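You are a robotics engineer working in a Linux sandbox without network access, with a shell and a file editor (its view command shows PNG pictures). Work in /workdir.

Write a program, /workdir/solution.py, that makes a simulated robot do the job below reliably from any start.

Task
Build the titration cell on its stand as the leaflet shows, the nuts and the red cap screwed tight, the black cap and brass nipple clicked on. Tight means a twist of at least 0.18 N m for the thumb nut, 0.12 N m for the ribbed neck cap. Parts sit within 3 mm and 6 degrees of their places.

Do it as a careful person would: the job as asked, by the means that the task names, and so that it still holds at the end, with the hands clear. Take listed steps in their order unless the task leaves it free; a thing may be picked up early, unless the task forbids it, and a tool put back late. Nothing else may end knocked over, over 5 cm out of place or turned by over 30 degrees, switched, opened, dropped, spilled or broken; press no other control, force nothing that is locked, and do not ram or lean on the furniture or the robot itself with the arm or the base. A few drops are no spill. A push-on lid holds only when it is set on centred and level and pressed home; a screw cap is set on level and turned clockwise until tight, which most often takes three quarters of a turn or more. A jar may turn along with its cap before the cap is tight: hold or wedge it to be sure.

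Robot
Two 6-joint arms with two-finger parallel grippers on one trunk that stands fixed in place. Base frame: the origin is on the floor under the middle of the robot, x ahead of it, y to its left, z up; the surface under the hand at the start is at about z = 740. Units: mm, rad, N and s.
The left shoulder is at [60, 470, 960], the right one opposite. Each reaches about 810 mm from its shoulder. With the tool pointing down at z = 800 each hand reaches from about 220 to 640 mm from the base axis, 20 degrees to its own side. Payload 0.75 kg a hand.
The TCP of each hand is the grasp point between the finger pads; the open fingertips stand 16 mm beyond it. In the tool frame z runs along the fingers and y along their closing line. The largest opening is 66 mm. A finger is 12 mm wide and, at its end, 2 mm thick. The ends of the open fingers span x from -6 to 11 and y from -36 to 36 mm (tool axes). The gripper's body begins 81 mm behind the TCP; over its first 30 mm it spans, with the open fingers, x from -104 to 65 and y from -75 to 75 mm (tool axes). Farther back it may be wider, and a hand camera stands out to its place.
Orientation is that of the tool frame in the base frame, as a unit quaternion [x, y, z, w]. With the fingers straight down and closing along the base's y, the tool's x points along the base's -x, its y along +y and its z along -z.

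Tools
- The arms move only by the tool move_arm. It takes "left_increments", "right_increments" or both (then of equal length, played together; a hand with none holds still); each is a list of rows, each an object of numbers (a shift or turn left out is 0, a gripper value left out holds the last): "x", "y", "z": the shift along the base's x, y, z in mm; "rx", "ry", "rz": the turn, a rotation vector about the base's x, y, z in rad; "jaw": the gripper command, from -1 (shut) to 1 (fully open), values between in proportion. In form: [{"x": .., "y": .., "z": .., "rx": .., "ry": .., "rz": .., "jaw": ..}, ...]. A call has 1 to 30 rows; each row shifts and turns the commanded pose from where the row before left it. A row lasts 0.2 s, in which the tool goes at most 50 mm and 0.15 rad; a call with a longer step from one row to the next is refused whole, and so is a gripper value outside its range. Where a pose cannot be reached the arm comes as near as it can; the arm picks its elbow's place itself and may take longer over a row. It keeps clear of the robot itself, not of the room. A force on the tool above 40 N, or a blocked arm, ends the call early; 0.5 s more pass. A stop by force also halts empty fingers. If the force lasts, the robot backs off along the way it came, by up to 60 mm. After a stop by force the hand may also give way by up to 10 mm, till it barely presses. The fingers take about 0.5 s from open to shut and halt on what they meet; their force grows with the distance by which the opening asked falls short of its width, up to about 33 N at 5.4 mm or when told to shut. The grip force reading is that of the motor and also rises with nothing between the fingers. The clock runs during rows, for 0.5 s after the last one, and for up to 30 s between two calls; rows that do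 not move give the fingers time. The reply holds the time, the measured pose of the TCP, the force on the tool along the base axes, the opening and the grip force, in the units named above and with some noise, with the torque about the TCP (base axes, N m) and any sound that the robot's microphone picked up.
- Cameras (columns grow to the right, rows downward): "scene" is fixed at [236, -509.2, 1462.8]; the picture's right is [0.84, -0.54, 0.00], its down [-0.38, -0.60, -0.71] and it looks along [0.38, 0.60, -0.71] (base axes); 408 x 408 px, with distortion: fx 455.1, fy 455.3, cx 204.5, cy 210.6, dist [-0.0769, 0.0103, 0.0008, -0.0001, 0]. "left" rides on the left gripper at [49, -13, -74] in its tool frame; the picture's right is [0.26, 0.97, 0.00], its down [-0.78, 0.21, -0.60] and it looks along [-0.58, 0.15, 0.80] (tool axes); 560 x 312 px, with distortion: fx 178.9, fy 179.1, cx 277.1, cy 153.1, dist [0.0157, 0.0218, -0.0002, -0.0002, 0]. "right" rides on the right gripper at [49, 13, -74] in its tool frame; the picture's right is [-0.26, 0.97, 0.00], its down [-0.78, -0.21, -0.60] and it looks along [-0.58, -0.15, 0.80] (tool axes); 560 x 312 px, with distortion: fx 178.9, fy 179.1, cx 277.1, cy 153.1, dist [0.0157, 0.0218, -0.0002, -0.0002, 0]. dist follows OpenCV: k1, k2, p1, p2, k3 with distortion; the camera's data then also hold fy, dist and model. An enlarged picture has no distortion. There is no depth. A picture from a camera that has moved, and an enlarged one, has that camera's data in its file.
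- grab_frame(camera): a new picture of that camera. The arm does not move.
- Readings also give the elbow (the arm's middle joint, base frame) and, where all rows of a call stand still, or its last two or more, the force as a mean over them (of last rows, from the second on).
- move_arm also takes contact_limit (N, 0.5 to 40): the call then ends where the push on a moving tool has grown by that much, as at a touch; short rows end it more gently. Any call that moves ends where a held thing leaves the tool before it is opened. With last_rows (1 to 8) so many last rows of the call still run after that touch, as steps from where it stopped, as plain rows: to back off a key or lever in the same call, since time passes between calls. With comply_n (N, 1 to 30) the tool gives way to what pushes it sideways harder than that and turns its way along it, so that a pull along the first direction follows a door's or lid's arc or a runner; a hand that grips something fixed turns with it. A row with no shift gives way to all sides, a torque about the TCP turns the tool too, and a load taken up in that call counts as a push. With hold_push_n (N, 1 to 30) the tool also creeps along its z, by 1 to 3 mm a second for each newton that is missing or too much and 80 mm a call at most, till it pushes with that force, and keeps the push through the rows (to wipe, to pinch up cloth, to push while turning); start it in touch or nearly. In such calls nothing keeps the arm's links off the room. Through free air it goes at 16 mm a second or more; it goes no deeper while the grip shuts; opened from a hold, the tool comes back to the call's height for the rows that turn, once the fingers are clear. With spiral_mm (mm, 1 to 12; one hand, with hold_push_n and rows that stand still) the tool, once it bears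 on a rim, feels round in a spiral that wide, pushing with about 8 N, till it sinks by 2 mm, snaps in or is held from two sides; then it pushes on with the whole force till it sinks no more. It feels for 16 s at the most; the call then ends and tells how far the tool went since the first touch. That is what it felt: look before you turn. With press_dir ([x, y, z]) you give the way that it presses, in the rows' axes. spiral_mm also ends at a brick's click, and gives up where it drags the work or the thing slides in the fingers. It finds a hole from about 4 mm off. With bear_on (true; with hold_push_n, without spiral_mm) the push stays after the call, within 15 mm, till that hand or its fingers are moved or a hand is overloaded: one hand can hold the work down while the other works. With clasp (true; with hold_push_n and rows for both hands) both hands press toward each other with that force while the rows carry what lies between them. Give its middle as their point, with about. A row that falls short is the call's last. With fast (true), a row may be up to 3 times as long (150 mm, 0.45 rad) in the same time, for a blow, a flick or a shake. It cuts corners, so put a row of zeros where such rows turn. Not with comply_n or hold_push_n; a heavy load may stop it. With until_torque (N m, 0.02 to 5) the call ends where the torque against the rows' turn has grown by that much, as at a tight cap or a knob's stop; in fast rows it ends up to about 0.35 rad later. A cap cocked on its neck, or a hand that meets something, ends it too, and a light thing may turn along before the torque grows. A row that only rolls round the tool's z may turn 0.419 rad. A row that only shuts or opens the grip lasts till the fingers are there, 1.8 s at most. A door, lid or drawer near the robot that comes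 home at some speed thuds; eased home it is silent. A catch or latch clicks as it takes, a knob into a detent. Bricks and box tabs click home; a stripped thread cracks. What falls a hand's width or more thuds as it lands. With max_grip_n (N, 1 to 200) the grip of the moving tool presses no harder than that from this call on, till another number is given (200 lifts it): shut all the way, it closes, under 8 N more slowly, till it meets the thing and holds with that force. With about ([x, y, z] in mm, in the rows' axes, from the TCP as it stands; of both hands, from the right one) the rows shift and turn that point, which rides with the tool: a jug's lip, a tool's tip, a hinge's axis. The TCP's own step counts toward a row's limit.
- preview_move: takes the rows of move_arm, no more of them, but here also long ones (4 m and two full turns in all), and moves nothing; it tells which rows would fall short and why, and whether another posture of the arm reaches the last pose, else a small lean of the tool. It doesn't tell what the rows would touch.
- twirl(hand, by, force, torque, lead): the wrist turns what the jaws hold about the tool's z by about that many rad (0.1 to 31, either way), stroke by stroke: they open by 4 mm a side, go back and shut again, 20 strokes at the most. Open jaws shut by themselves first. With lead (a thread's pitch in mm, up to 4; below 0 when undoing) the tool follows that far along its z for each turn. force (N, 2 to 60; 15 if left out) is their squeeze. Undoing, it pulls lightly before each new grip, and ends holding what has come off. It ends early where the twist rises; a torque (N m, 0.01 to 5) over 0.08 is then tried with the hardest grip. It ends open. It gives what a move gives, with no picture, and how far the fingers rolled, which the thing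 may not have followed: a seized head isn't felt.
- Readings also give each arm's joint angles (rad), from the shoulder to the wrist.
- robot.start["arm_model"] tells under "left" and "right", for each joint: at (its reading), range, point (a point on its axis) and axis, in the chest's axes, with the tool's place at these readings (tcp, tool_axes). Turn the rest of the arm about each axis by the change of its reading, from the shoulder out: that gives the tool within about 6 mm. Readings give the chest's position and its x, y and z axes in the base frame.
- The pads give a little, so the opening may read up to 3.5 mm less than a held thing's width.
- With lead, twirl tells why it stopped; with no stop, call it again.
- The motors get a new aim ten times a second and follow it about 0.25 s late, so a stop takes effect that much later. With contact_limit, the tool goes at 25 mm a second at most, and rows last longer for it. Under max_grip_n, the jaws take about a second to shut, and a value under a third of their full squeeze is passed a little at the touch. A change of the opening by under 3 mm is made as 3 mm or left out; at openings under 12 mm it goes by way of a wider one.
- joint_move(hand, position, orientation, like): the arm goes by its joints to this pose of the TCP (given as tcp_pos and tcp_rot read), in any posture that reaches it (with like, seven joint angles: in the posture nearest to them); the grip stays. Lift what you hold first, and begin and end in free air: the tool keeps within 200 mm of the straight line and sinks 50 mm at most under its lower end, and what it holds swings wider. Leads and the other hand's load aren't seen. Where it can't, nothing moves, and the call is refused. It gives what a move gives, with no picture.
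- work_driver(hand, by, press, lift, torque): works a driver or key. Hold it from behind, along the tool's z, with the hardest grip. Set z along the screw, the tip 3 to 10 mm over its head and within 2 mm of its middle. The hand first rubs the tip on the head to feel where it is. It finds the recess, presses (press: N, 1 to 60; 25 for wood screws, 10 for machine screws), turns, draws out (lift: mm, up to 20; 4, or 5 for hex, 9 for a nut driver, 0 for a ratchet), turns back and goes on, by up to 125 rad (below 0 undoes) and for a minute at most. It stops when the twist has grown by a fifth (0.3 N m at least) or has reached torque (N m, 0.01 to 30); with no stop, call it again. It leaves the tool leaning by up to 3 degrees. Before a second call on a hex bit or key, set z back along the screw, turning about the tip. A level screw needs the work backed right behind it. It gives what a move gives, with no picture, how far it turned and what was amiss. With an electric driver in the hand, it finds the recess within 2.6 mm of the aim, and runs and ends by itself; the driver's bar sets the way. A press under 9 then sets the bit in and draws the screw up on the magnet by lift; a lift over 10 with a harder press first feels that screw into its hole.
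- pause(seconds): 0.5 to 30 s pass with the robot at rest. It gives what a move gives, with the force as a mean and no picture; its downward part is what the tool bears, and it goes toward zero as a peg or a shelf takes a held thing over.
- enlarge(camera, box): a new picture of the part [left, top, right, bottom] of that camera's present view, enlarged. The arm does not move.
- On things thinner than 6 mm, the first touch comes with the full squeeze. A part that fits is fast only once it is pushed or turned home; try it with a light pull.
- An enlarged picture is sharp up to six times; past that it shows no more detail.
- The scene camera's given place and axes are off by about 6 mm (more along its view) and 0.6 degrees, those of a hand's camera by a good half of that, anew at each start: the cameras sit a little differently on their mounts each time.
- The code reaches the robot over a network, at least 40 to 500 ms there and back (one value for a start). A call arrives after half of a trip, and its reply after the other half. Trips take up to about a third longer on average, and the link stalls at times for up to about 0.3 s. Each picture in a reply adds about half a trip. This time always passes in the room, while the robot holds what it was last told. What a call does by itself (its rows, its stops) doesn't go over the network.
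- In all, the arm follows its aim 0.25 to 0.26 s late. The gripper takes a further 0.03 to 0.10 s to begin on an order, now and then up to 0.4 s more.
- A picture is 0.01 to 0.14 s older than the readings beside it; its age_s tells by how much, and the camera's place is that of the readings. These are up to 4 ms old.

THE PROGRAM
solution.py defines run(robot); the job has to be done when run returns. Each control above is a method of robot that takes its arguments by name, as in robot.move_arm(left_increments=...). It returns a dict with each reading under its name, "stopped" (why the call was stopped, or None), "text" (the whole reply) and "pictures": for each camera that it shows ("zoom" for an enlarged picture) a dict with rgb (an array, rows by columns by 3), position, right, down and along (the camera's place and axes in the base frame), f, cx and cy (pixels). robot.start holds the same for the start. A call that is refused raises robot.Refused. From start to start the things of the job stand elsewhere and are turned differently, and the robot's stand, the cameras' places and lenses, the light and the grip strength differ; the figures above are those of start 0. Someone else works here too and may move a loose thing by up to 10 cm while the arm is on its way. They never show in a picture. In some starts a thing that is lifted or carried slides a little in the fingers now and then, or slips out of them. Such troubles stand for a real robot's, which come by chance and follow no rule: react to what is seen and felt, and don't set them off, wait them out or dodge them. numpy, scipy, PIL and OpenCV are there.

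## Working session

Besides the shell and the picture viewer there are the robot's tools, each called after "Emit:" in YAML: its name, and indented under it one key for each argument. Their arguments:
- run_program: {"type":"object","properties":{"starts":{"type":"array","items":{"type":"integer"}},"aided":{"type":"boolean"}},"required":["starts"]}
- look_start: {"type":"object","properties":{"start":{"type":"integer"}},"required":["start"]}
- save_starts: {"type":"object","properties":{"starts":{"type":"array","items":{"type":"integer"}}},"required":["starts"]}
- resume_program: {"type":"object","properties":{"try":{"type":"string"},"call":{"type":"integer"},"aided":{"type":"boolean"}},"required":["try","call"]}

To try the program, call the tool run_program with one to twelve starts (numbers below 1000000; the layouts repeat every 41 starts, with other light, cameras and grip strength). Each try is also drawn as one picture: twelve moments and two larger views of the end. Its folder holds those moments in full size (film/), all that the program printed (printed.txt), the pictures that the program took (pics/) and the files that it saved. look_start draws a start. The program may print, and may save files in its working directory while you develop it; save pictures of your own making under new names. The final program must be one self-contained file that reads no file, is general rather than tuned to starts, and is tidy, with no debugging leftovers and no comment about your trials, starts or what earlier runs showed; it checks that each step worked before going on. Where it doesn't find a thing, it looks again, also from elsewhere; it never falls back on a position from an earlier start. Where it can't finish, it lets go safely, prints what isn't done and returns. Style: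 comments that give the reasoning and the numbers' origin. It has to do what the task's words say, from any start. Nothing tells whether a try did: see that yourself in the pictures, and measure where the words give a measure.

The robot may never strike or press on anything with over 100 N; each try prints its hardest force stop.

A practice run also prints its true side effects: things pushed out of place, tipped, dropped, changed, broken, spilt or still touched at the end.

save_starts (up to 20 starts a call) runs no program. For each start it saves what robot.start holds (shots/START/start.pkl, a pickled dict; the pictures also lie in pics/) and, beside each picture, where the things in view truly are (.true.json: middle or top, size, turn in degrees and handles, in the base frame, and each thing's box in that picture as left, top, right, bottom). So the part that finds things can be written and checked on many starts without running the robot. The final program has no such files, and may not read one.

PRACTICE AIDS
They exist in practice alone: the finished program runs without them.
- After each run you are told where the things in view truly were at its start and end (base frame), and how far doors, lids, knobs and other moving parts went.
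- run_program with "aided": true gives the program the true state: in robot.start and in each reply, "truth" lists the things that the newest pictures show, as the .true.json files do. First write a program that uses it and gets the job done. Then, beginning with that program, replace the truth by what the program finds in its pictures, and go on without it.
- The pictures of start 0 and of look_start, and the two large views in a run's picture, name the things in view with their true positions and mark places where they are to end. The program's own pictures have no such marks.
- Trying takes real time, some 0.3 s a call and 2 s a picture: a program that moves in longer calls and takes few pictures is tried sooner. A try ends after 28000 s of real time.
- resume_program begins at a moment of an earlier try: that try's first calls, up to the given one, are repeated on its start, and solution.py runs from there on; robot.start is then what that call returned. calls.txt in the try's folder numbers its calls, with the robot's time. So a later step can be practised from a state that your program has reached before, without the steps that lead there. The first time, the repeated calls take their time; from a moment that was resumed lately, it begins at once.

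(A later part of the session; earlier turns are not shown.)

```bash
cd /workdir; cat src/80_skills.py src/82_fasten.py
```

```text
# ----------------------------------------------------------------------------
# Handling: taking a part, and setting it into its seat.
# ----------------------------------------------------------------------------

class Seat:
    """Where a part belongs, on another or (with no base) on the bench, and how far
    above that it comes free. keyed: it may not be turned about the vertical."""

    def __init__(self, base, at, entry, R=np.eye(3), keyed=False):
        self.base, self.at, self.entry, self.R, self.keyed = base, np.array(at, float), entry, R, keyed

    def pose(self, spin=0.0):
        p, R = self.base.pose() if self.base else (np.zeros(3), np.eye(3))
        return p + R @ self.at, rz(bearing(R[:, 0]) + spin) @ self.R


class Hands(Finder):
    TILTS = np.array([0, 10, 20, 28, 35, 42, 50, 57]) * DEG
    SWINGS = np.array([0, 12, -12, 25, -25, 40, -40, 55, -55, 75, -75]) * DEG

    def ease(self, room, pose, gap, rise):
        """How good a place for the hand is: clearance up to 6 mm, less strain."""
        arm = room.arm
        low, high = arm.solve(*pose), arm.solve(*raised(pose, rise))
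        if low is None or high is None:
            return -np.inf
        spare = room.left(low, gap, 6.0)
        return (spare if spare > 1 else 10 * spare - 9) - max(strain(low), strain(high))

    def grasps(self, arm, thing, grip, tilt, rise):
        """Ways to take a thing at this tilt: their ease, and the hand in the thing's axes."""
        room, pose = Room(self, arm, skip=[] if thing.kind.keyed else [thing], alone=True), thing.pose()
        ahead = bearing(thing.point(*grip.at, 0) - arm.shoulder) - bearing(pose[1][:, 0])
        return [(self.ease(room, compose(pose, hand), grip.width + 10, rise) - 0.5 * abs(wrap(azimuth - ahead)), hand)
                for azimuth in ahead + self.SWINGS for hand in grip.poses(azimuth, tilt)]

    def setting(self, arm, thing, seat, hand):
        """The best turn of a thing in its seat for a hand that holds it so, and its ease."""
        room, pose = Room(self, arm, skip=[thing], alone=True), seat.pose()
        ahead = bearing(pose[0] - arm.shoulder) - bearing(pose[1] @ hand[1][:, 1]) + np.pi / 2
        return max((self.ease(room, compose(seat.pose(ahead + swung), hand), thing.kind.grip.width + 8,
                              seat.entry + 25) - 0.5 * abs(swung), ahead + swung)
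                   for swung in ([wrap(-ahead)] if seat.keyed else self.SWINGS))

    def plan(self, thing, seat):
        """The arm and the grasp that suit both the taking and the setting best."""
        # A wide thing, held off its middle, turns in a tilted grip more readily.
        options, slant = [], 8 if thing.kind.radius > 30 else 2
        for arm, tilt in itertools.product(self.arms, self.TILTS):
            grasps = sorted(self.grasps(arm, thing, thing.kind.grip, tilt, 30 - thing.kind.foot), key=lambda g: -g[0])
            for ease, hand in grasps[:None if thing.kind.keyed else 1 + (thing.kind.grip.wall > 0)]:
                if ease > -20:
                    options.append((ease + self.setting(arm, thing, seat, hand)[0] - slant * tilt, arm, hand))
        ease, arm, hand = max(options, key=lambda option: option[0], default=(-np.inf, None, None))
        self.log("plan", thing.name, ease, arm and arm.side, hand and lean(-hand[1]) / DEG)
        if ease < -30:
            raise Trouble("no hand can bring the %s to its place" % thing.name)
        return arm, hand

    def steer(self, arm, goal, step=4.0, learn=0.6):
        path = arm.line(arm.pose(), goal, step)
        if path is None:
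            raise Trouble("the %s hand cannot reach its goal" % arm.side)
        arm.follow(path, learn)
        return arm.pose()[0] - goal[0]

    def sink(self, arm, goal, heights, within):
        """Steps down through these heights over the goal. A joint that turns back
        crosses its friction and misses by some mm, so a hand that is not within
        so many mm sideways rises and comes down anew."""
        for _ in range(4):
            for height in heights:
                miss = self.steer(arm, raised(goal, height), 6)
                self.log("   sink %.1f" % height, miss, arm.force)
            if norm(miss[:2]) < within:
                break
            within, heights = 1.2 * within, heights[-1] + np.array([14, 7, 3, 0])

    def see(self, camera, thing, *others):
        return self.fit(camera.shoot(thing.body().corners, 10), thing, *others)

    def expect(self, camera, thing):
        if not self.see(camera, thing):
            raise Lost("it is not where it was")

    def grasp(self, arm, thing, grip, hand):
        """Brings the fingers down round the thing and shuts them."""
        self.park(arm.other)
        rise = min(max(thing.kind.top - grip.band[0] + 25, 40), 60)
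        while rise > 25 and arm.solve(*raised(compose(thing.pose(), hand), rise)) is None:
            rise -= 8
        self.go(arm, arm.solve(*raised(compose(thing.pose(), hand), rise)), jaw=grip.width + 10)
        # A light tray or rack slides a little whenever a part is taken from it.
        root = thing.supports()[-1]
        root.loosen([2, 2, 0, 0, 0, 0.02 * root.kind.keyed])
        self.expect(arm.camera, thing)
        self.steer(arm, raised(compose(thing.pose(), hand), 20), 8)
        self.expect(arm.camera, thing)
        goal = compose(thing.pose(), hand)
        self.sink(arm, goal, (12, 7, 3), 2.5)
        for _ in range(3):
            if arm.pose()[0][2] > goal[0][2] + 0.8:
                self.steer(arm, goal)
        arm.jaw(0)
        self.log("grasped", thing.name, arm.gap, grip.width, arm.pose()[0] - goal[0], arm.force)
        if not max(grip.width - 4.5, 0.5) < arm.gap < grip.width + 3:
            arm.jaw(grip.width + 10)
            raise Lost("the fingers missed it")
        arm.held = arm.gap

    def take(self, arm, thing, hand, lift):
        self.grasp(arm, thing, thing.kind.grip, hand)
        thing.hand_to(arm, [1, 0.3, 1, 0.015, 0.03, 0.015])
        # The pads have drawn it to the middle between them.
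        held = thing.p + thing.R @ [*thing.kind.grip.at, thing.kind.grip.band[0] + 4]
        thing.p[1] -= held[1] - np.sign(held[1]) * thing.kind.grip.wall
        self.steer(arm, raised(arm.pose(), lift), 6, learn=0.3)
        self.log("lifted", arm.gap, arm.force)

    def hand_for(self, thing, seat, spin, height):
        """The hand's pose that has the held thing so high over its seat."""
        return compose(raised(seat.pose(spin), height), inverse((thing.p, thing.R)))

    def measure(self, arm, thing, seat, spread):
        """Fits the seat's parts and the held thing in both hands' cameras."""
        chain = seat.base.supports()
        chain[-1].loosen([0.4, 0.4, 0, 0, 0, 0.004])
        thing.loosen(spread)
        around = np.array([thing.point(0, 0, thing.kind.foot - 8), thing.point(0, 0, min(thing.kind.top, 20))])
        seen = False
        for camera in (arm.other.camera, arm.camera):
            view = camera.shoot(around, thing.kind.radius + 20)
            self.fit(view, *chain)
            seen |= self.fit(view, thing)
        return seen

    def line_up(self, arm, thing, seat):
        """Holds the thing just over its seat, measured from two sides. Returns its turn."""
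        spin = self.setting(arm, thing, seat, inverse((thing.p, thing.R)))[1]
        self.park(arm.other)
        self.go(arm, arm.solve(*self.hand_for(thing, seat, spin, seat.entry + 16)))
        mouth = seat.pose()[0] + (seat.entry + thing.kind.foot + 8) * EZ
        seated = arm.bodies(arm.solve(*self.hand_for(thing, seat, spin, 0)))
        self.vantage(arm.other, mouth, [thing.body(), seat.base.body()], thing.kind.radius + 22,
                     [mouth - arm.camera.pose()[0]], seated)
        self.measure(arm, thing, seat, [2.5, 0.1, 3.5, 0.005, 0.03, 0.005])
        return spin

    def lower(self, arm, thing, seat, spin, aside, press):
        """Feels its way down. Returns how high over its seat the thing stays."""
        def goal(height):
            p, R = self.hand_for(thing, seat, spin, height)
            return p + aside, R

        self.sink(arm, goal(seat.entry), (10, 6.5, 3.5), 2.0)
        free, height = arm.force[2], seat.entry + 3.5
        above = thing.pose()[0][2] - seat.pose()[0][2]
        while True:
            careful = above > seat.entry - 6 or above < 7
            height = min(height, above) - 2.0 if careful else max(above - 16, 4)
            miss = self.steer(arm, goal(height), learn=0)
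            above = thing.pose()[0][2] - seat.pose()[0][2]
            self.log("   lower %.1f %.1f" % (height, above), miss, arm.force)
            limit = 4.0 if above > seat.entry - 2.5 else press
            if arm.force[2] - free > limit or height < above - 2 - limit or above < -4:
                return above

    def insert(self, arm, thing, seat, spin, press=5.0):
        """Lowers the thing into its seat; where it lands on the rim, it rises, is
        measured anew and is tried a little to another side."""
        for attempt in range(10):
            # Each try is a golden angle on, and farther out, as seeds lie in a sunflower.
            aside = rz(2.4 * attempt)[:, 0] * 0.6 * max(attempt - 1, 0) ** 0.5
            above = self.lower(arm, thing, seat, spin, aside, press)
            if above < seat.entry - 2.5:
                return above
            self.steer(arm, self.hand_for(thing, seat, spin, seat.entry + 13), learn=0.3)
            self.measure(arm, thing, seat, [0.5, 0.1, 1, 0.02, 0.02, 0.005])
        raise Trouble("the %s does not go into its place" % thing.name)

    def release(self, arm, thing, seat, spin):
        arm.jaw(thing.kind.grip.width + 8)
        thing.put(seat.base, seat.at, rz(spin) @ seat.R, [0.5, 0.5, 0.5, 0.01, 0.01, 0.01])
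        self.steer(arm, raised(arm.pose(), min(thing.kind.top - thing.kind.grip.band[0] + 20, 40)), 5, learn=0.3)

    def seated(self, thing, seat, cameras, within=1.5):
        """Measures a thing that was let go in its seat. True if it sits level and no
        more than so many mm too high; it is then known to bear on the seat."""
        thing.loosen([1, 1, 2, 0.04, 0.04, 0])
        if not sum(self.see(camera, thing, *seat.base.supports()[:2]) for camera in cameras):
            raise Lost("it is not in its place")
        off = thing.p - seat.at
        self.log("SEATED", thing.name, off, lean(thing.R) / DEG)
        if norm(off[:2]) > 2.5 or off[2] > within or lean(thing.R) > 5 * DEG:
            return False
        thing.put(seat.base, thing.p * [1, 1, 0] + (seat.at[2] + (within > 1.5) * off[2]) * EZ,
                  rz(bearing(thing.R[:, 0])), [0.3, 0.3, 0.15, 0.001, 0.001, 0.005 * thing.kind.keyed])
        return True

    def lift_for(self, thing, seat):
        """Clear of the seat if it is in it, else of a pocket or hole and of low things."""
        return max(28 - thing.kind.foot, (seat.entry + 12) * (thing.parent is seat.base))

    def set_in(self, thing, seat, press=5.0):
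        """Brings the thing to its seat and lets go. Returns the arm, and how high it stayed."""
        arm, hand = self.plan(thing, seat)
        self.take(arm, thing, hand, self.lift_for(thing, seat))
        spin = self.line_up(arm, thing, seat)
        self.save(thing.name + " over")
        arm.snapped = False
        above = self.insert(arm, thing, seat, spin, press)
        self.release(arm, thing, seat, spin)
        return arm, above

    def set_down(self, arm, thing, seat):
        """Stands or lays the held thing on the bench."""
        spin = self.setting(arm, thing, seat, inverse((thing.p, thing.R)))[1]
        self.go(arm, arm.solve(*self.hand_for(thing, seat, spin, 25)))
        thing.loosen([2.5, 0.1, 3.5, 0.005, 0.03, 0.005])
        self.see(arm.camera, thing)
        self.lower(arm, thing, seat, spin, np.zeros(3), 3.0)
        self.release(arm, thing, seat, spin)
        thing.put(None, thing.p, thing.R, [2, 2, 0.05, 0, 0, 0.03 * thing.kind.keyed])

    def free_place(self, thing, near, avoid=()):
        """The place on the bench nearest to a point that has 45 mm of room all round."""
        bodies = [t.body() for t in self.things if t is not thing] + list(avoid)
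        size = max(thing.kind.radius, (thing.kind.top - thing.kind.foot) / 2)
        points = [np.array([x, y, TABLE + 5]) for x in range(300, 600, 20) for y in range(-280, 480, 20)]
        return max(points, key=lambda p: min(b.clearance(p[None], size + 45) for b in bodies) - 0.05 * norm(p - near))[:2]


# ----------------------------------------------------------------------------
# Fastening: screwing tight and pressing home.
# ----------------------------------------------------------------------------

class Fitter(Hands):
    STROKE = 2.7      # the last joint turns to 3.05 rad either way

    def upright(self, arm, thing, seat):
        """Readings for a hand that stands on the seat's axis, at the start of a
        stroke, with its tips 7.5 mm over the seat: clear of it, and on the
        part both before and after its way down the thread."""
        p = seat.pose()[0] + (7.5 + 16) * EZ
        q = arm.solve(p, tool(bearing(p - arm.shoulder), 0))
        return None if q is None else np.r_[q[:5], -arm.sign * self.STROKE]

    def twist(self, arm, torque):
        """Turns on in small steps. True once two readings, whose noise is 0.03 N m,
        show the torque; False if the stroke runs out first."""
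        readings = [0.0]
        while arm.sign * arm.aim[5] < self.STROKE + 0.15:
            readings.append(arm.roll(arm.sign * arm.aim[5] + 0.06, 0.1)[arm.side + "_torque"][2])
            self.log("   twist", readings[-1], arm.force, arm.gap)
            if np.mean(readings[-2:]) >= torque:
                return True
        return False

    def screw(self, thing, seat, torque):
        """Turns a part that sits on the start of its thread until it is tight."""
        ways = [(arm, self.upright(arm, thing, seat)) for arm in self.arms]
        ways = [(strain(q), arm, q) for arm, q in ways if q is not None]
        if not ways:
            raise Trouble("no hand can stand over the " + thing.name)
        _, arm, q = min(ways, key=lambda way: way[0])
        wide = thing.kind.grip.width + 9
        self.park(arm.other)
        self.go(arm, arm.solve(*raised(arm.pose(q), 36)), jaw=wide)
        thing.loosen([0.5, 0.5, 1, 0, 0, 0])
        self.see(arm.camera, thing, seat.base)
        goal = arm.pose(self.upright(arm, thing, seat))
        self.sink(arm, goal, (18, 10, 4, 0), 1.5)
        arm.relax()
        for stroke in range(12):
            above = thing.pose()[0][2] - seat.pose()[0][2]
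            self.log("stroke", stroke, above, arm.pose()[0] - goal[0], arm.force)
            arm.jaw(0)
            # A stop comes 0.35 s late, so the last two turns go slowly.
            snug = arm.roll(self.STROKE, 0.4 if above > 2.5 else 0.13, until_torque=0.1)["stopped"]
            tight = snug and self.twist(arm, torque)
            self.log("  turned", arm.gap, arm.sign * arm.q[5], snug, tight)
            arm.jaw(wide)
            if not tight:
                arm.roll(-self.STROKE, 0.4)
            thing.loosen([0, 0, 1.5, 0, 0, 0])
            self.see(arm.camera, thing)
            if tight:
                break
        self.steer(arm, raised(arm.pose(), 35), 6, learn=0.3)
        thing.supports()[-1].loosen([2, 2, 0, 0, 0, 0.03])
        return tight and self.seated(thing, seat, [arm.camera])

    def click(self, thing, seat, grip):
        """Presses a part home with shut fingertips on its top; pads that only hold
        it by its sides slide before it snaps. True if the snap was heard."""
        _, arm, hand = max(((ease - 8 * tilt, arm, hand) for arm in self.arms for tilt in self.TILTS[:4]
                            for ease, hand in self.grasps(arm, thing, grip, tilt, 35)), key=lambda way: way[0])
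        self.park(arm.other)
        self.go(arm, arm.solve(*raised(compose(thing.pose(), hand), 30)), jaw=16)
        thing.loosen([0.5, 0.5, 0, 0, 0, 0])
        self.expect(arm.camera, thing)
        goal = compose(thing.pose(), hand)
        self.sink(arm, goal, (16, 10, 6, 2.5), 1.2)
        arm.snapped = False
        arm.jaw(0)
        self.steer(arm, goal, learn=0)
        # The task gives 6 to 30 N for a push fit; the robot stops at 40.
        for force in range(2, 50, 4):
            stopped = arm.bear(arm.solve(*goal), force)["stopped"]
            self.log("   bear", force, arm.pose()[0] - goal[0], arm.force, arm.gap)
            if arm.snapped or stopped or arm.force[2] > 33:
                break
        arm.relax()
        arm.jaw(16)
        self.steer(arm, raised(arm.pose(), 30), 6)
        return self.seated(thing, seat, [arm.camera]) and arm.snapped
```

```bash
cd /workdir; cat src/90_job.py; cat dev/go.py dev/harness.py dev/build.py dev/fits.py; cat solution.py
```

```text
# ----------------------------------------------------------------------------
# The job.
# ----------------------------------------------------------------------------

class Job(Fitter):
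    # --- the stand's place ---

    def workplace(self, stand):
        """Screwing needs an upright hand, which cannot reach the middle of the bench.
        Returns the nearest place for the stand where it can, and what lies in the way."""
        home, R = stand.pose()
        screws = [R @ (*at, 190) for at in (*POSTS, NECK)]
        foot = STAND.skin[STAND.skin[:, 2] < 12][::2] @ R.T
        others = [(t, t.body()) for t in self.things if t.parent is None and t is not stand]

        def effort(p, tilt):
            ways = [arm.solve(p, tool(bearing(p - arm.shoulder), tilt)) for arm in self.arms]
            return [np.inf if q is None else strain(q) for q in ways]

        places = []
        for x, y in itertools.product(range(360, 540, 10), range(0, 170, 10)):
            p = np.array([x, y, TABLE])
            cost = sum(min(effort(p + at, 0)) for at in screws) + max(effort(p + 200 * EZ, 0.6))
            places.append((cost + 0.02 * norm(p - home), p))
        best = np.inf, None, None
        for cost, p in sorted(places, key=lambda place: place[0]):
            if cost < best[0]:
                swept = np.vstack([foot + at for at in np.linspace(home, p, 2 + int(norm(p - home) / 20))[1:]])
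                near = [t for t, body in others if body.clearance(swept, 20) < 20]
                cost += sum(4 if t.name in LOOSE else np.inf for t in near)
                best = min(best, (cost, p, near), key=lambda place: place[0])
        self.log("workplace", best[0], home, best[1], [t.name for t in best[2] or ()])
        if best[1] is None:
            raise Trouble("there is no place for the stand within reach")
        return best[1:]

    def move_aside(self, thing, avoid):
        seat = Seat(None, [*self.free_place(thing, thing.p, avoid), TABLE - thing.kind.foot], 4)
        arm, hand = self.plan(thing, seat)
        self.take(arm, thing, hand, 28 - thing.kind.foot)
        self.set_down(arm, thing, seat)
        return self.see(arm.camera, thing)

    def drag(self, stand, place):
        """Slides the stand by the wall of its ring, which is low enough not to tip it."""
        _, arm, hand = max(((ease - 2 * tilt, arm, hand) for arm in self.arms for tilt in self.TILTS
                            for ease, hand in self.grasps(arm, stand, STAND.grip, tilt, 50)), key=lambda way: way[0])
        self.grasp(arm, stand, STAND.grip, hand)
        (p, R), ahead = compose((place, stand.R), hand), np.zeros(3)
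        # The soft arm trails by some 15 mm under the 14 N of the stand's friction.
        for _ in range(2):
            ahead -= (self.steer(arm, (p + ahead, R), 8, learn=0) + ahead) * [0.8, 0.8, 0]
        arm.relax()
        arm.jaw(STAND.grip.width + 10)
        stand.put(None, np.r_[(arm.pose()[0] - stand.R @ hand[0])[:2], TABLE], stand.R, [5, 5, 0.05, 0, 0, 0.1])
        self.steer(arm, raised(arm.pose(), 50), 8)
        self.confirm(stand)
        self.log("dragged", stand.p - place, bearing(stand.R[:, 0]) / DEG)
        return norm(stand.p - place) < 10

    def pull_near(self, stand):
        place, in_the_way = self.workplace(stand)
        track = [Body(STAND.solids, p, stand.R) for p in np.linspace(stand.p, place, 4)]
        for thing in in_the_way:
            self.persist(thing, None, lambda: self.move_aside(thing, track))
        if norm(stand.p - place) > 10:
            self.persist(stand, None, lambda: self.drag(stand, place))

    # --- when something is amiss ---

    def confirm(self, thing):
        """Looks at a thing on the bench from above, and seeks it if it has gone."""
        views = self.overlook(thing.point(0, 0, thing.kind.top / 2), thing.kind.radius + 15, tilt=0.45, distance=300)
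        if not sum(self.fit(view, *[t for t in self.family(thing) if t in self.things]) for view in views):
            self.find(thing)

    def recover(self, thing, seat):
        """Finds a thing again that has slipped from the fingers or has been moved."""
        if thing.parent in self.arms:
            arm = thing.parent
            thing.put(None, *thing.pose(), np.zeros(6))
            self.things.remove(thing)
            self.save("lost")
        elif thing.parent:
            self.confirm(thing.supports()[-1])
            return
        self.find(thing)

    def persist(self, thing, seat, step):
        """Does a step until it tells that it has worked."""
        for _ in range(5):
            try:
                if step():
                    return
                self.log("AGAIN", thing.name)
            except Lost as lost:
                self.log("LOST", thing.name, lost)
                self.recover(thing, seat)
        raise Trouble("the %s would not stay in its place" % thing.name)

    # --- the kinds of step ---

    def place(self, thing, seat):
        arm, _ = self.set_in(thing, seat)
        return self.seated(thing, seat, [arm.other.camera, arm.camera])

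    def screw_on(self, thing, seat, torque):
        arm, above = self.set_in(thing, seat)
        thing.p[2] += above
        return self.seated(thing, seat, [arm.other.camera, arm.camera], seat.entry - 2.5) and self.screw(thing, seat, torque)

    def click_on(self, thing, seat, grip):
        arm, above = self.set_in(thing, seat, 3.0)
        thing.p[2] += max(above, 0)
        if not self.seated(thing, seat, [arm.other.camera, arm.camera], 1.5 if arm.snapped else 4):
            return False
        return arm.snapped or any(self.click(thing, seat, grip) for _ in range(3))

    def lay_in(self, bar, seat):
        """The stir bar stands in the tray but is to lie in the cup, whose bottom the
        fingers cannot reach. It is taken with a hand tilted far over, so that it lies
        nearly level in an upright one, and is let go as deep in the cup as can be."""
        _, arm, hand = max(((min(ease, 1) + 10 * tilt, arm, hand) for arm in self.arms for tilt in self.TILTS[3:]
                            for ease, hand in self.grasps(arm, bar, bar.kind.grip, tilt, 30)), key=lambda way: way[0])
        self.take(arm, bar, hand, 28)
        bar.R = bar.R @ rz(bearing(bar.R[1]) - np.pi / 2)      # its y along the fingers' closing line
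        along = bearing(seat.base.pose()[1].T @ self.named["stand"].R[:, 0])
        ways = sorted(itertools.product(range(24, 70, 4), np.arange(0, 60, 8) * DEG), key=lambda way: way[0] + 25 * way[1])
        for (height, slope), end, side in itertools.product(ways, (0, np.pi), (1, -1)):
            R = rz(along + end) @ ry(side * (np.pi / 2 - slope))
            over = Seat(seat.base, seat.at + height * EZ - R[:, 2] * bar.kind.top / 2, 80 - height, R, keyed=True)
            if self.setting(arm, bar, over, inverse((bar.p, bar.R)))[0] > -1.5:
                break
        else:
            raise Trouble("no hand can reach into the cup")
        self.log("bar", lean(-hand[1]) / DEG, height, slope / DEG, end, side)
        spin = self.line_up(arm, bar, over)
        self.sink(arm, self.hand_for(bar, over, spin, 0), (over.entry, 20, 10, 4, 0), 1.0)
        self.log("bar at", seat.base.body().local(bar.point(0, 0, 12.5)), arm.force)
        arm.jaw(bar.kind.grip.width + 4)
        self.things.remove(bar)
        bar.put(seat.base, seat.at, np.eye(3), np.zeros(6))
        self.steer(arm, raised(arm.pose(), over.entry + 10), 6)
        self.overlook(seat.base.point(0, 0, 20), 30, self.left, distance=230)
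        return True

    def steps(self):
        """The leaflet's steps 2 to 11: what to do with which part, its seat, and more.
        The entries are the lengths by which two parts overlap."""
        t = self.named
        stand, cup, head = t["stand"], t["cup"], t["head"]
        ordinals = ("first", "second", "third")
        for ordinal, at in zip(ordinals, POSTS):
            yield self.place, ordinal + " spacer", Seat(stand, (*at, 40), 107)
        yield self.place, "cup", Seat(stand, (0, 0, 40), 12)
        # The bar goes in before the gasket narrows the cup's mouth.
        yield self.lay_in, "stir bar", Seat(cup, (0, 0, 7), 68)
        yield self.place, "gasket", Seat(cup, (0, 0, 75), 5.6)
        yield self.place, "head", Seat(stand, (0, 0, 119.6), 27.4, keyed=True)
        # Half as much again as the task asks, for the torque reading's errors.
        for ordinal, at in zip(ordinals, POSTS):
            yield self.screw_on, ordinal + " nut", Seat(stand, (*at, 133.6), 13.4), 0.3
        yield self.place, "septum", Seat(head, (*NECK, 28), 9.6)
        yield self.screw_on, "red cap", Seat(head, (*NECK, 17), 16), 0.22
        # The far ports come first, so that the hand need not reach over tall parts.
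        ports = {"generator": "blue", "indicator": "yellow", "gas inlet": "green"}
        for ordinal, colour in zip(ordinals, ports.values()):
            yield self.place, ordinal + " sleeve", Seat(head, (*PORTS[colour], 14), 12.5)
        for ordinal, name in zip(ordinals, ports):
            yield self.place, name, Seat(t[ordinal + " sleeve"], (0, 0, 8.5), -t[name].kind.foot)
        yield self.click_on, "nipple", Seat(t["gas inlet"], (0, 0, 19.7), 8), Grip((12.7, 25), 5.8)
        yield self.click_on, "black cap", Seat(t["indicator"], (0, 0, 23.8), 8), Grip((17, 21), 6)
        yield self.place, "bead tube", Seat(t["generator"], (0, 0, 27), 11)
        yield self.place, "stopper", Seat(t["bead tube"], (0, 0, 47.3), 10)

    def work(self):
        if not self.done:
            self.survey()
            self.done.append("survey")
            self.save("survey")
        if "stand" not in self.done:
            self.pull_near(self.named["stand"])
            self.done.append("stand")
            self.save("stand")
        for do, name, seat, *more in self.steps():
            if name not in self.done:
                self.persist(self.named[name], seat, lambda: do(self.named[name], seat, *more))
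                self.done.append(name)
                self.save(name)
        for arm in self.arms:
            self.park(arm)
from harness import *
import traceback,glob,re
class Rig(Dev,Job):
    stop=None
    def save(s,name):
        Dev.save(s,name.replace(' ','_'))
        if name==s.stop: raise KeyboardInterrupt
def resume(robot,run,name):
    d=glob.glob('/workdir/runs/%s'%run)[0]; n=int(re.findall(r'SAVED %s call (\d+)'%name,open(d+'/log.txt').read())[-1])
    g=restore(d+'/state_%s.pkl'%name,robot,n)
    kinds={'stand':STAND,'tray':TRAY,'rack':RACK,'leaflet':LEAFLET,**LOOSE,**{k:v[0] for k,v in {**POCKETS,**HOLES}.items()}}
    for k,t in g.named.items(): t.kind=kinds[k]
    return g
def go(robot,stop=None,state=None):
    if state: g=resume(robot,*state)
    else: g=Rig(Log(robot)); g.done=[]
    g.stop=stop
    try: g.work(); print('ALL DONE')
    except KeyboardInterrupt: print('stopped after',stop)
    except Exception as e:
        g.log('FAILED',traceback.format_exc()); g.save('failed'); print('FAILED after',g.done[-1:],repr(e))
    g.log('cpu',time.process_time())
    return g
import sys,pickle,os,time
sys.path.insert(0,'/workdir/dev')
import core
from core import *
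from kin import Log,truth
np.set_printoptions(precision=1,suppress=True,linewidth=200)
def fmt(a): return '%.2f'%a if isinstance(a,(float,np.floating)) else str(a)
def overlay(view,fit,label):
    sc=1.25; im=cv2.resize(view.image.clip(0,255).astype(np.uint8),None,fx=sc,fy=sc,interpolation=cv2.INTER_CUBIC)
    for (P,T),col in zip(fit.outlines(fit.twist),[(255,0,255)]+[(0,255,0)]*30):
        for u in view.project(P): cv2.circle(im,tuple(np.round(((u+.5)*sc-.5)*16).astype(int)),12,col,-1,cv2.LINE_AA,4)
    cv2.putText(im,label,(3,im.shape[0]-6),0,.5,(255,255,0),1,cv2.LINE_AA); return im
class Dev:
    nfit=0
    def log(s,*a):
        with open('log.txt','a') as f: print('%d'%s.robot.n,*map(fmt,a),file=f)
    def save(s,name):
        r=s.robot; objs=[s,s.scene,*s.arms,*[a.camera for a in s.arms]]
        for o in objs: o.robot=None
        pickle.dump(s,open('state_%s.pkl'%name,'wb'))
        for o in objs: o.robot=r
        s.log('SAVED',name,'call',r.n)
def restore(path,robot,n=0):
    s=pickle.load(open(path,'rb')); r=Log(robot); r.n=n
    for o in [s,s.scene,*s.arms,*[a.camera for a in s.arms]]: o.robot=r
    for a in s.arms:
        if a.side+'_tcp_pos' in robot.start: a.note(robot.start)
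    return s
_run=Fit.run
def run(f,*a,**k):
    t=time.time(); _run(f,*a,**k); r=f.view.camera.robot; Dev.nfit+=1; os.makedirs('fits',exist_ok=True)
    label='%d.%d %s %s %s %s'%(r.n,Dev.nfit,f.view.camera.name,f.things[0].name,' '.join('%.2f'%x for x in f.support[:4]),f.count[:4])
    cv2.imwrite('fits/%04d_%03d.jpg'%(r.n,Dev.nfit),overlay(f.view,f,label)[...,::-1])
    with open('log.txt','a') as o: print(label,'d',f.twist[:3],f.twist[3:6]/DEG,'%.2fs'%(time.time()-t),file=o)
    return f
Fit.run=run

_call=Arm.call
def call(a,name,**k):
    r=_call(a,name,**k)
    if a.aim is not None and not r['stopped']:
        with open('loads.txt','a') as f: print(a.sign,*a.aim.round(5),*a.q.round(5),*r[a.side+'_ft_force'],*r[a.side+'_torque'],file=f)
    for l in r['text'].split('\n'):
        if not l.startswith(('left_','right_','chest','time_s','left joints','right joints')):
            with open('log.txt','a') as f: print(a.robot.n,'TEXT',l,file=f)
    return r
Arm.call=call
import glob,sys
def text(upto='99'):
    return ''.join(open(f).read() for f in sorted(glob.glob('/workdir/src/*.py')) if f.split('/')[-1][:2]<=upto)
if __name__=='__main__':
    open('/workdir/dev/core.py','w').write(text())
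    if len(sys.argv)>1: open('/workdir/solution.py','w').write(text())
import sys,glob
from mont import mont
d=sys.argv[1]
d=sorted(glob.glob('/workdir/runs/*'))[-1] if d=='last' else glob.glob('/workdir/runs/%s*'%d)[0]
fs=sorted(glob.glob(d+'/fits/*.jpg')); key=lambda f:int(f.split('/')[-1].split('_')[0])
sel=sys.argv[2]
if ':' in sel: a,b=map(int,sel.split(':')); fs=[f for f in fs if a<=key(f)<=b]
else: n=list(map(int,sel.split(','))); fs=[f for f in fs if key(f) in n]
import cv2
mont([cv2.imread(f)[...,::-1] for f in fs[:int(sys.argv[5]) if len(sys.argv)>5 else 16]],int(sys.argv[3]) if len(sys.argv)>3 else 3,float(sys.argv[4]) if len(sys.argv)>4 else .7)
import sys; sys.path.insert(0,'/workdir/dev')
from go import *
def run(robot):
    go(robot)
```

```bash
cd /workdir; grep -v TEXT runs/037_start1/log.txt | awk '$1+0>=256' | cut -c1-150 | head -90
```

```text
256 SAVED stir_bar call 256
256 plan gasket 6.67 left 0.00
259.123 left gasket 0.74 [195] d [-0.3  0.4  0. ] [ 0. -0.  0.] 0.08s
261.124 left gasket 0.75 [182] d [-0.3 -0.1  0.2] [-0. -0. -0.] 0.07s
262    sink 12.0 [0.1 0.6 1. ] [ 0.7 -0.2  2.2]
263    sink 7.0 [ 0.1  0.1 -0. ] [-3.   0.9  1.1]
264    sink 3.0 [-0.5 -0.9  0.2] [-1.9  0.8  1.4]
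266 grasped gasket 6.90 7.20 [-0.6 -0.9 -0.1] [-3.2  1.3  1.5]
267 lifted 6.80 [ 0.   0.2 -3.9]
272.125 right cup 0.58 0.57 [224 213] d [-0.2  0.  -0.3] [ 0.   0.  -0.1] 0.19s
272.126 right gasket 0.75 [258] d [0.6 1.3 1.2] [-0.6  0.9  0. ] 0.09s
273.127 left cup 0.44 0.60 [122 273] d [ 0.2  0.2 -0.1] [0. 0. 0.] 0.20s
273.128 left gasket 0.74 [162] d [ 0.9 -0.2 -0.9] [ 0.1 -0.   0.1] 0.07s
273 SAVED gasket_over call 273
274    sink 10.0 [0.4 1.2 0.2] [-0.3  0.3  1.5]
275    sink 6.5 [ 0.8 -0.1  0.6] [ 1.  -1.   1.6]
276    sink 3.5 [-1.3  0.1 -3.6] [-3.   2.7  0.2]
277    lower 3.5 4.6 [-1.2 -1.   1.1] [ 0.5 -1.4  1. ]
278    lower 1.5 4.3 [-0.3 -0.7  2.8] [ 0.4 -1.   5.7]
280.129 right cup 0.58 0.58 [231 229] d [0.  0.5 0. ] [-0.  0. -0.] 0.17s
280.130 right gasket 0.74 [257] d [0.3 0.4 0.2] [-0.2  0.2 -0. ] 0.07s
281.131 left cup 0.49 0.57 [132 270] d [ 0.1 -0.1  0.1] [-0.1  0.   0.1] 0.17s
281.132 left gasket 0.74 [163] d [ 0.2 -0.2 -0.5] [ 0.1 -0.  -0. ] 0.06s
282    sink 10.0 [ 1.5 -1.4  2.1] [ 1.2 -1.1  1.9]
283    sink 6.5 [-0.5  0.3 -0.3] [ 0.6 -0.4  1.3]
284    sink 3.5 [-1.1  0.1 -2.1] [-5.4  4.2 -0.6]
285    lower 5.0 5.6 [0.7 0.3 0.5] [ 1.6 -1.2  3.3]
286    lower 3.0 5.4 [1.1 0.6 2.4] [ 0.1 -0.1  7.3]
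288.133 right cup 0.58 0.60 [227 217] d [ 0.1 -0.1 -0.2] [-0.  0. -0.] 0.20s
288.134 right gasket 0.75 [256] d [ 0.3 -0.3 -0. ] [-0.2  0.1  0. ] 0.08s
289.135 left cup 0.50 0.56 [143 269] d [-0.1 -0.   0.1] [-0.  0.  0.] 0.17s
289.136 left gasket 0.73 [163] d [-0.1  0.  -0.2] [-0.  -0.1 -0. ] 0.07s
290    sink 10.0 [ 0.7 -0.3  3.8] [ 1.1 -1.3  1.6]
291    sink 6.5 [-0.3  0.   1.1] [ 0.6 -0.5  1.4]
292    sink 3.5 [-0.1 -0.4 -0.6] [ 1.1 -0.4  2. ]
293    lower 6.6 7.1 [-0.2 -0.2  0.6] [ 1.9 -0.3  1.6]
294    lower 4.6 5.5 [-0.2 -0.2  1. ] [ 0.9 -1.4  1.5]
295    lower 2.6 4.0 [ 0.1 -0.   1.5] [-0.3  0.1  5.4]
296    lower 0.6 3.8 [0.4 0.  3.3] [-2.5  3.1  6.4]
298.137 right cup 0.59 0.56 [232 229] d [ 0.   0.3 -0.1] [-0.  0. -0.] 0.19s
298.138 right gasket 0.74 [257] d [-0.2  0.5  0.2] [-0.1  0.4 -0. ] 0.08s
299.139 left cup 0.49 0.58 [121 261] d [0.  0.  0.1] [-0.   0.   0.1] 0.17s
299.140 left gasket 0.75 [163] d [ 0.2 -0.3 -0.4] [ 0. -0. -0.] 0.07s
300    sink 10.0 [ 0.4  0.6 -0.7] [-3.   3.1  0.2]
301    sink 6.5 [ 2.3 -0.3 -0.2] [ 6.2 -5.3 -0.5]
302    sink 3.5 [ 0.7 -0.8 -0.7] [-0.2 -0.5  0.9]
303    lower 6.5 5.8 [ 0.4 -0.2 -0.7] [ 1.2 -1.2  1.5]
304    lower 3.8 5.3 [0.9 0.4 1.6] [ 1.3 -0.4  9.1]
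306.141 right cup 0.60 0.58 [232 226] d [ 0.1 -0.3 -0. ] [-0.   0.  -0.1] 0.21s
306.142 right gasket 0.74 [255] d [ 0.3 -0.2  0.1] [-0.1  0.   0. ] 0.09s
307.143 left cup 0.55 0.58 [118 251] d [0.  0.1 0.1] [-0.   0.   0.1] 0.18s
307.144 left gasket 0.73 [163] d [-0.1 -0.  -0.2] [ 0. -0. -0.] 0.06s
308    sink 10.0 [-1.9 -2.5  2.5] [-2.5  2.7  1.4]
309    sink 6.5 [-1.1 -1.7 -0.3] [ 0.8 -1.2  2. ]
310    sink 3.5 [-0.4 -0.5 -0.2] [ 1.4 -1.5  2.4]
311    lower 6.8 6.4 [ 0.3  0.2 -0.4] [ 1.  -1.6  2. ]
312    lower 4.4 5.4 [0.4 0.6 1.1] [0.2 0.3 5.6]
313    lower 2.4 4.7 [2.7 1.7 2.5] [ 3.6 -1.6 13.1]
315.145 right cup 0.59 0.56 [233 223] d [ 0.1  0.  -0.1] [-0. -0. -0.] 0.19s
315.146 right gasket 0.75 [255] d [0.3 0.1 0.3] [-0.2  0.2 -0. ] 0.08s
316.147 left cup 0.54 0.59 [112 264] d [-0.3  0.   0.2] [-0.  0.  0.] 0.20s
316.148 left gasket 0.75 [162] d [ 0.  -0.1 -0.4] [ 0.  -0.1 -0. ] 0.07s
317    sink 10.0 [-1.1  2.5 -1.8] [-4.4  3.9  0. ]
318    sink 6.5 [ 0.5  0.8 -2.3] [-5.2  4.3  0.1]
319    sink 3.5 [ 0.1  0.6 -1.3] [ 5.7 -5.6 -0.9]
320    lower 5.9 6.5 [0.  1.  0.6] [ 1.  -0.2  1.7]
321    lower 3.9 5.8 [-0.3 -0.2  2. ] [ 1.4 -1.6  2.4]
322    lower 1.9 5.3 [0.2 0.  3.5] [0.8 0.3 6.8]
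324.149 right cup 0.59 0.57 [225 217] d [-0.   0.2 -0.3] [-0.  0. -0.] 0.19s
324.150 right gasket 0.74 [257] d [-0.1  0.3 -0.2] [-0.   0.2  0. ] 0.08s
325.151 left cup 0.49 0.56 [146 265] d [0.1 0.  0. ] [0.  0.  0.1] 0.17s
325.152 left gasket 0.74 [163] d [ 0.1 -0.3 -0.2] [-0.  0.  0.] 0.06s
326    sink 10.0 [ 0.  -2.2  1.7] [ 5.2 -6.  -1.6]
327    sink 6.5 [ 0.2 -0.4 -1.7] [-0.2  0.   1.2]
328    sink 3.5 [ 0.2 -0.   0.5] [ 2.3 -1.7 -2.4]
329    lower 7.1 8.2 [-0.   0.2  1.2] [ 6.  -5.3  0. ]
330    lower 5.1 4.9 [ 0.1  0.8 -0. ] [ 2.  -1.6 12.7]
332.153 right cup 0.60 0.57 [226 211] d [ 0.2  0.  -0.2] [-0.  0. -0.] 0.17s
332.154 right gasket 0.75 [258] d [ 0.   0.2 -0.3] [-0.1  0.1 -0. ] 0.08s
333.155 left cup 0.50 0.57 [144 267] d [0.1 0.2 0.1] [0. 0. 0.] 0.18s
333.156 left gasket 0.73 [163] d [ 0.1 -0.3 -0.1] [-0.   0.1  0. ] 0.07s
334    sink 10.0 [ 3.1 -0.9  3.1] [-2.9  3.8 -0.1]
335    sink 6.5 [-2.5  2.6 -2.6] [-1.4  1.6  0.9]
336    sink 3.5 [-1.1 -0.1 -0.7] [-4.8  4.1 -0.5]
337    lower 6.4 6.7 [-0.4 -0.4  0.3] [ 0.4 -1.1  2. ]
338    lower 4.4 4.2 [ 0.3  0.5 -0.1] [-0.4  0.7  1.5]
339    lower 2.2 3.6 [0.8 0.8 1.5] [ 1.2 -0.7  6.4]
341.157 right cup 0.58 0.56 [225 219] d [-0. -0. -0.] [-0.  0. -0.] 0.16s
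341.158 right gasket 0.75 [258] d [0.1 0.3 0.4] [ 0.   0.1 -0. ] 0.07s
342.159 left cup 0.49 0.56 [148 251] d [-0.1  0.  -0.1] [-0.   0.   0.1] 0.17s
```

```bash
cd /workdir; grep -v TEXT runs/037_start4/log.txt | grep -n -E "SAVED|SEATED|AGAIN|LOST|plan|grasped" | cut -c1-150 | head -60; ls runs/037_start4 runs/037_start4/film
```

```text
117:75 SAVED survey call 75
124:84 grasped stand 7.50 7.30 [ 0.6 -0.3 -0.8] [-2.4  0.6  4.6]
127:91 SAVED stand call 91
128:91 plan first spacer 10.74 left 28.00
134:100 grasped first spacer 16.70 17.80 [0.6 0.4 0.2] [-0.6  1.3  3.9]
140:107 SAVED first_spacer_over call 107
159:127 SEATED first spacer [0.1 0.5 0.5] 0.11
160:127 SAVED first_spacer call 127
161:127 plan second spacer 10.72 right 28.00
167:138 grasped second spacer 16.80 17.80 [0.6 0.5 0.2] [-2.1 -2.7  1.4]
173:144 SAVED second_spacer_over call 144
194:166 SEATED second spacer [0.2 0.4 0.7] 0.15
195:166 SAVED second_spacer call 166
196:166 plan cup 5.32 left 42.00
202:177 grasped cup 4.10 3.50 [-0.2  0.3 -1.1] [-3.7  2.3  2.1]
208:183 SAVED cup_over call 183
220:196 SEATED cup [ 0.7  0.1 -0.8] 0.12
221:196 SAVED cup call 196
227:208 grasped stir bar 7.50 8.10 [-0.6  0.  -0.7] [-2.4 -1.1  2.9]
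240:225 SAVED stir_bar call 225
241:225 plan gasket 6.67 left 0.00
247:235 grasped gasket 6.50 7.20 [ 0.4 -0.5 -0.2] [ 1.9 -0.8  4.3]
253:242 SAVED gasket_over call 242
304:290 SEATED gasket [-0.6 -0.6  0.3] 0.12
305:290 SAVED gasket call 290
306:290 plan head 8.29 left 0.00
312:301 grasped head 15.10 15.50 [ 1.  -0.1 -1.5] [-4.8  0.9  0.5]
318:307 SAVED head_over call 307
393:377 SEATED head [-3.8 -3.6  1.4] 0.34
394:377 AGAIN head
395:377 plan head 8.46 left 0.00
401:386 grasped head 15.30 15.50 [ 0.1  0.6 -0.8] [-1.1  0.2  0.6]
407:393 SAVED head_over call 393
455:438 LOST head it is not in its place
457:441 plan head 8.43 left 0.00
459:443 LOST head it is not where it was
461:445 plan head 8.43 left 0.00
463:447 LOST head it is not where it was
465:449 plan head 8.43 left 0.00
467:451 LOST head it is not where it was
480:453 SAVED failed call 453
runs/037_start4:
calls.txt
film
film.png
fits
loads.txt
log.pkl
log.txt
pics
printed.txt
solution.py
state_cup.pkl
state_cup_over.pkl
state_failed.pkl
state_first_spacer.pkl
state_first_spacer_over.pkl
state_gasket.pkl
state_gasket_over.pkl
state_head_over.pkl
state_second_spacer.pkl
state_second_spacer_over.pkl
state_stand.pkl
state_stir_bar.pkl
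state_survey.pkl

runs/037_start4/film:
00_0s.png
01_29s.png
02_60s.png
03_93s.png
04_120s.png
05_156s.png
06_196s.png
07_246s.png
08_309s.png
09_408s.png
10_505s.png
11_604s.png
```

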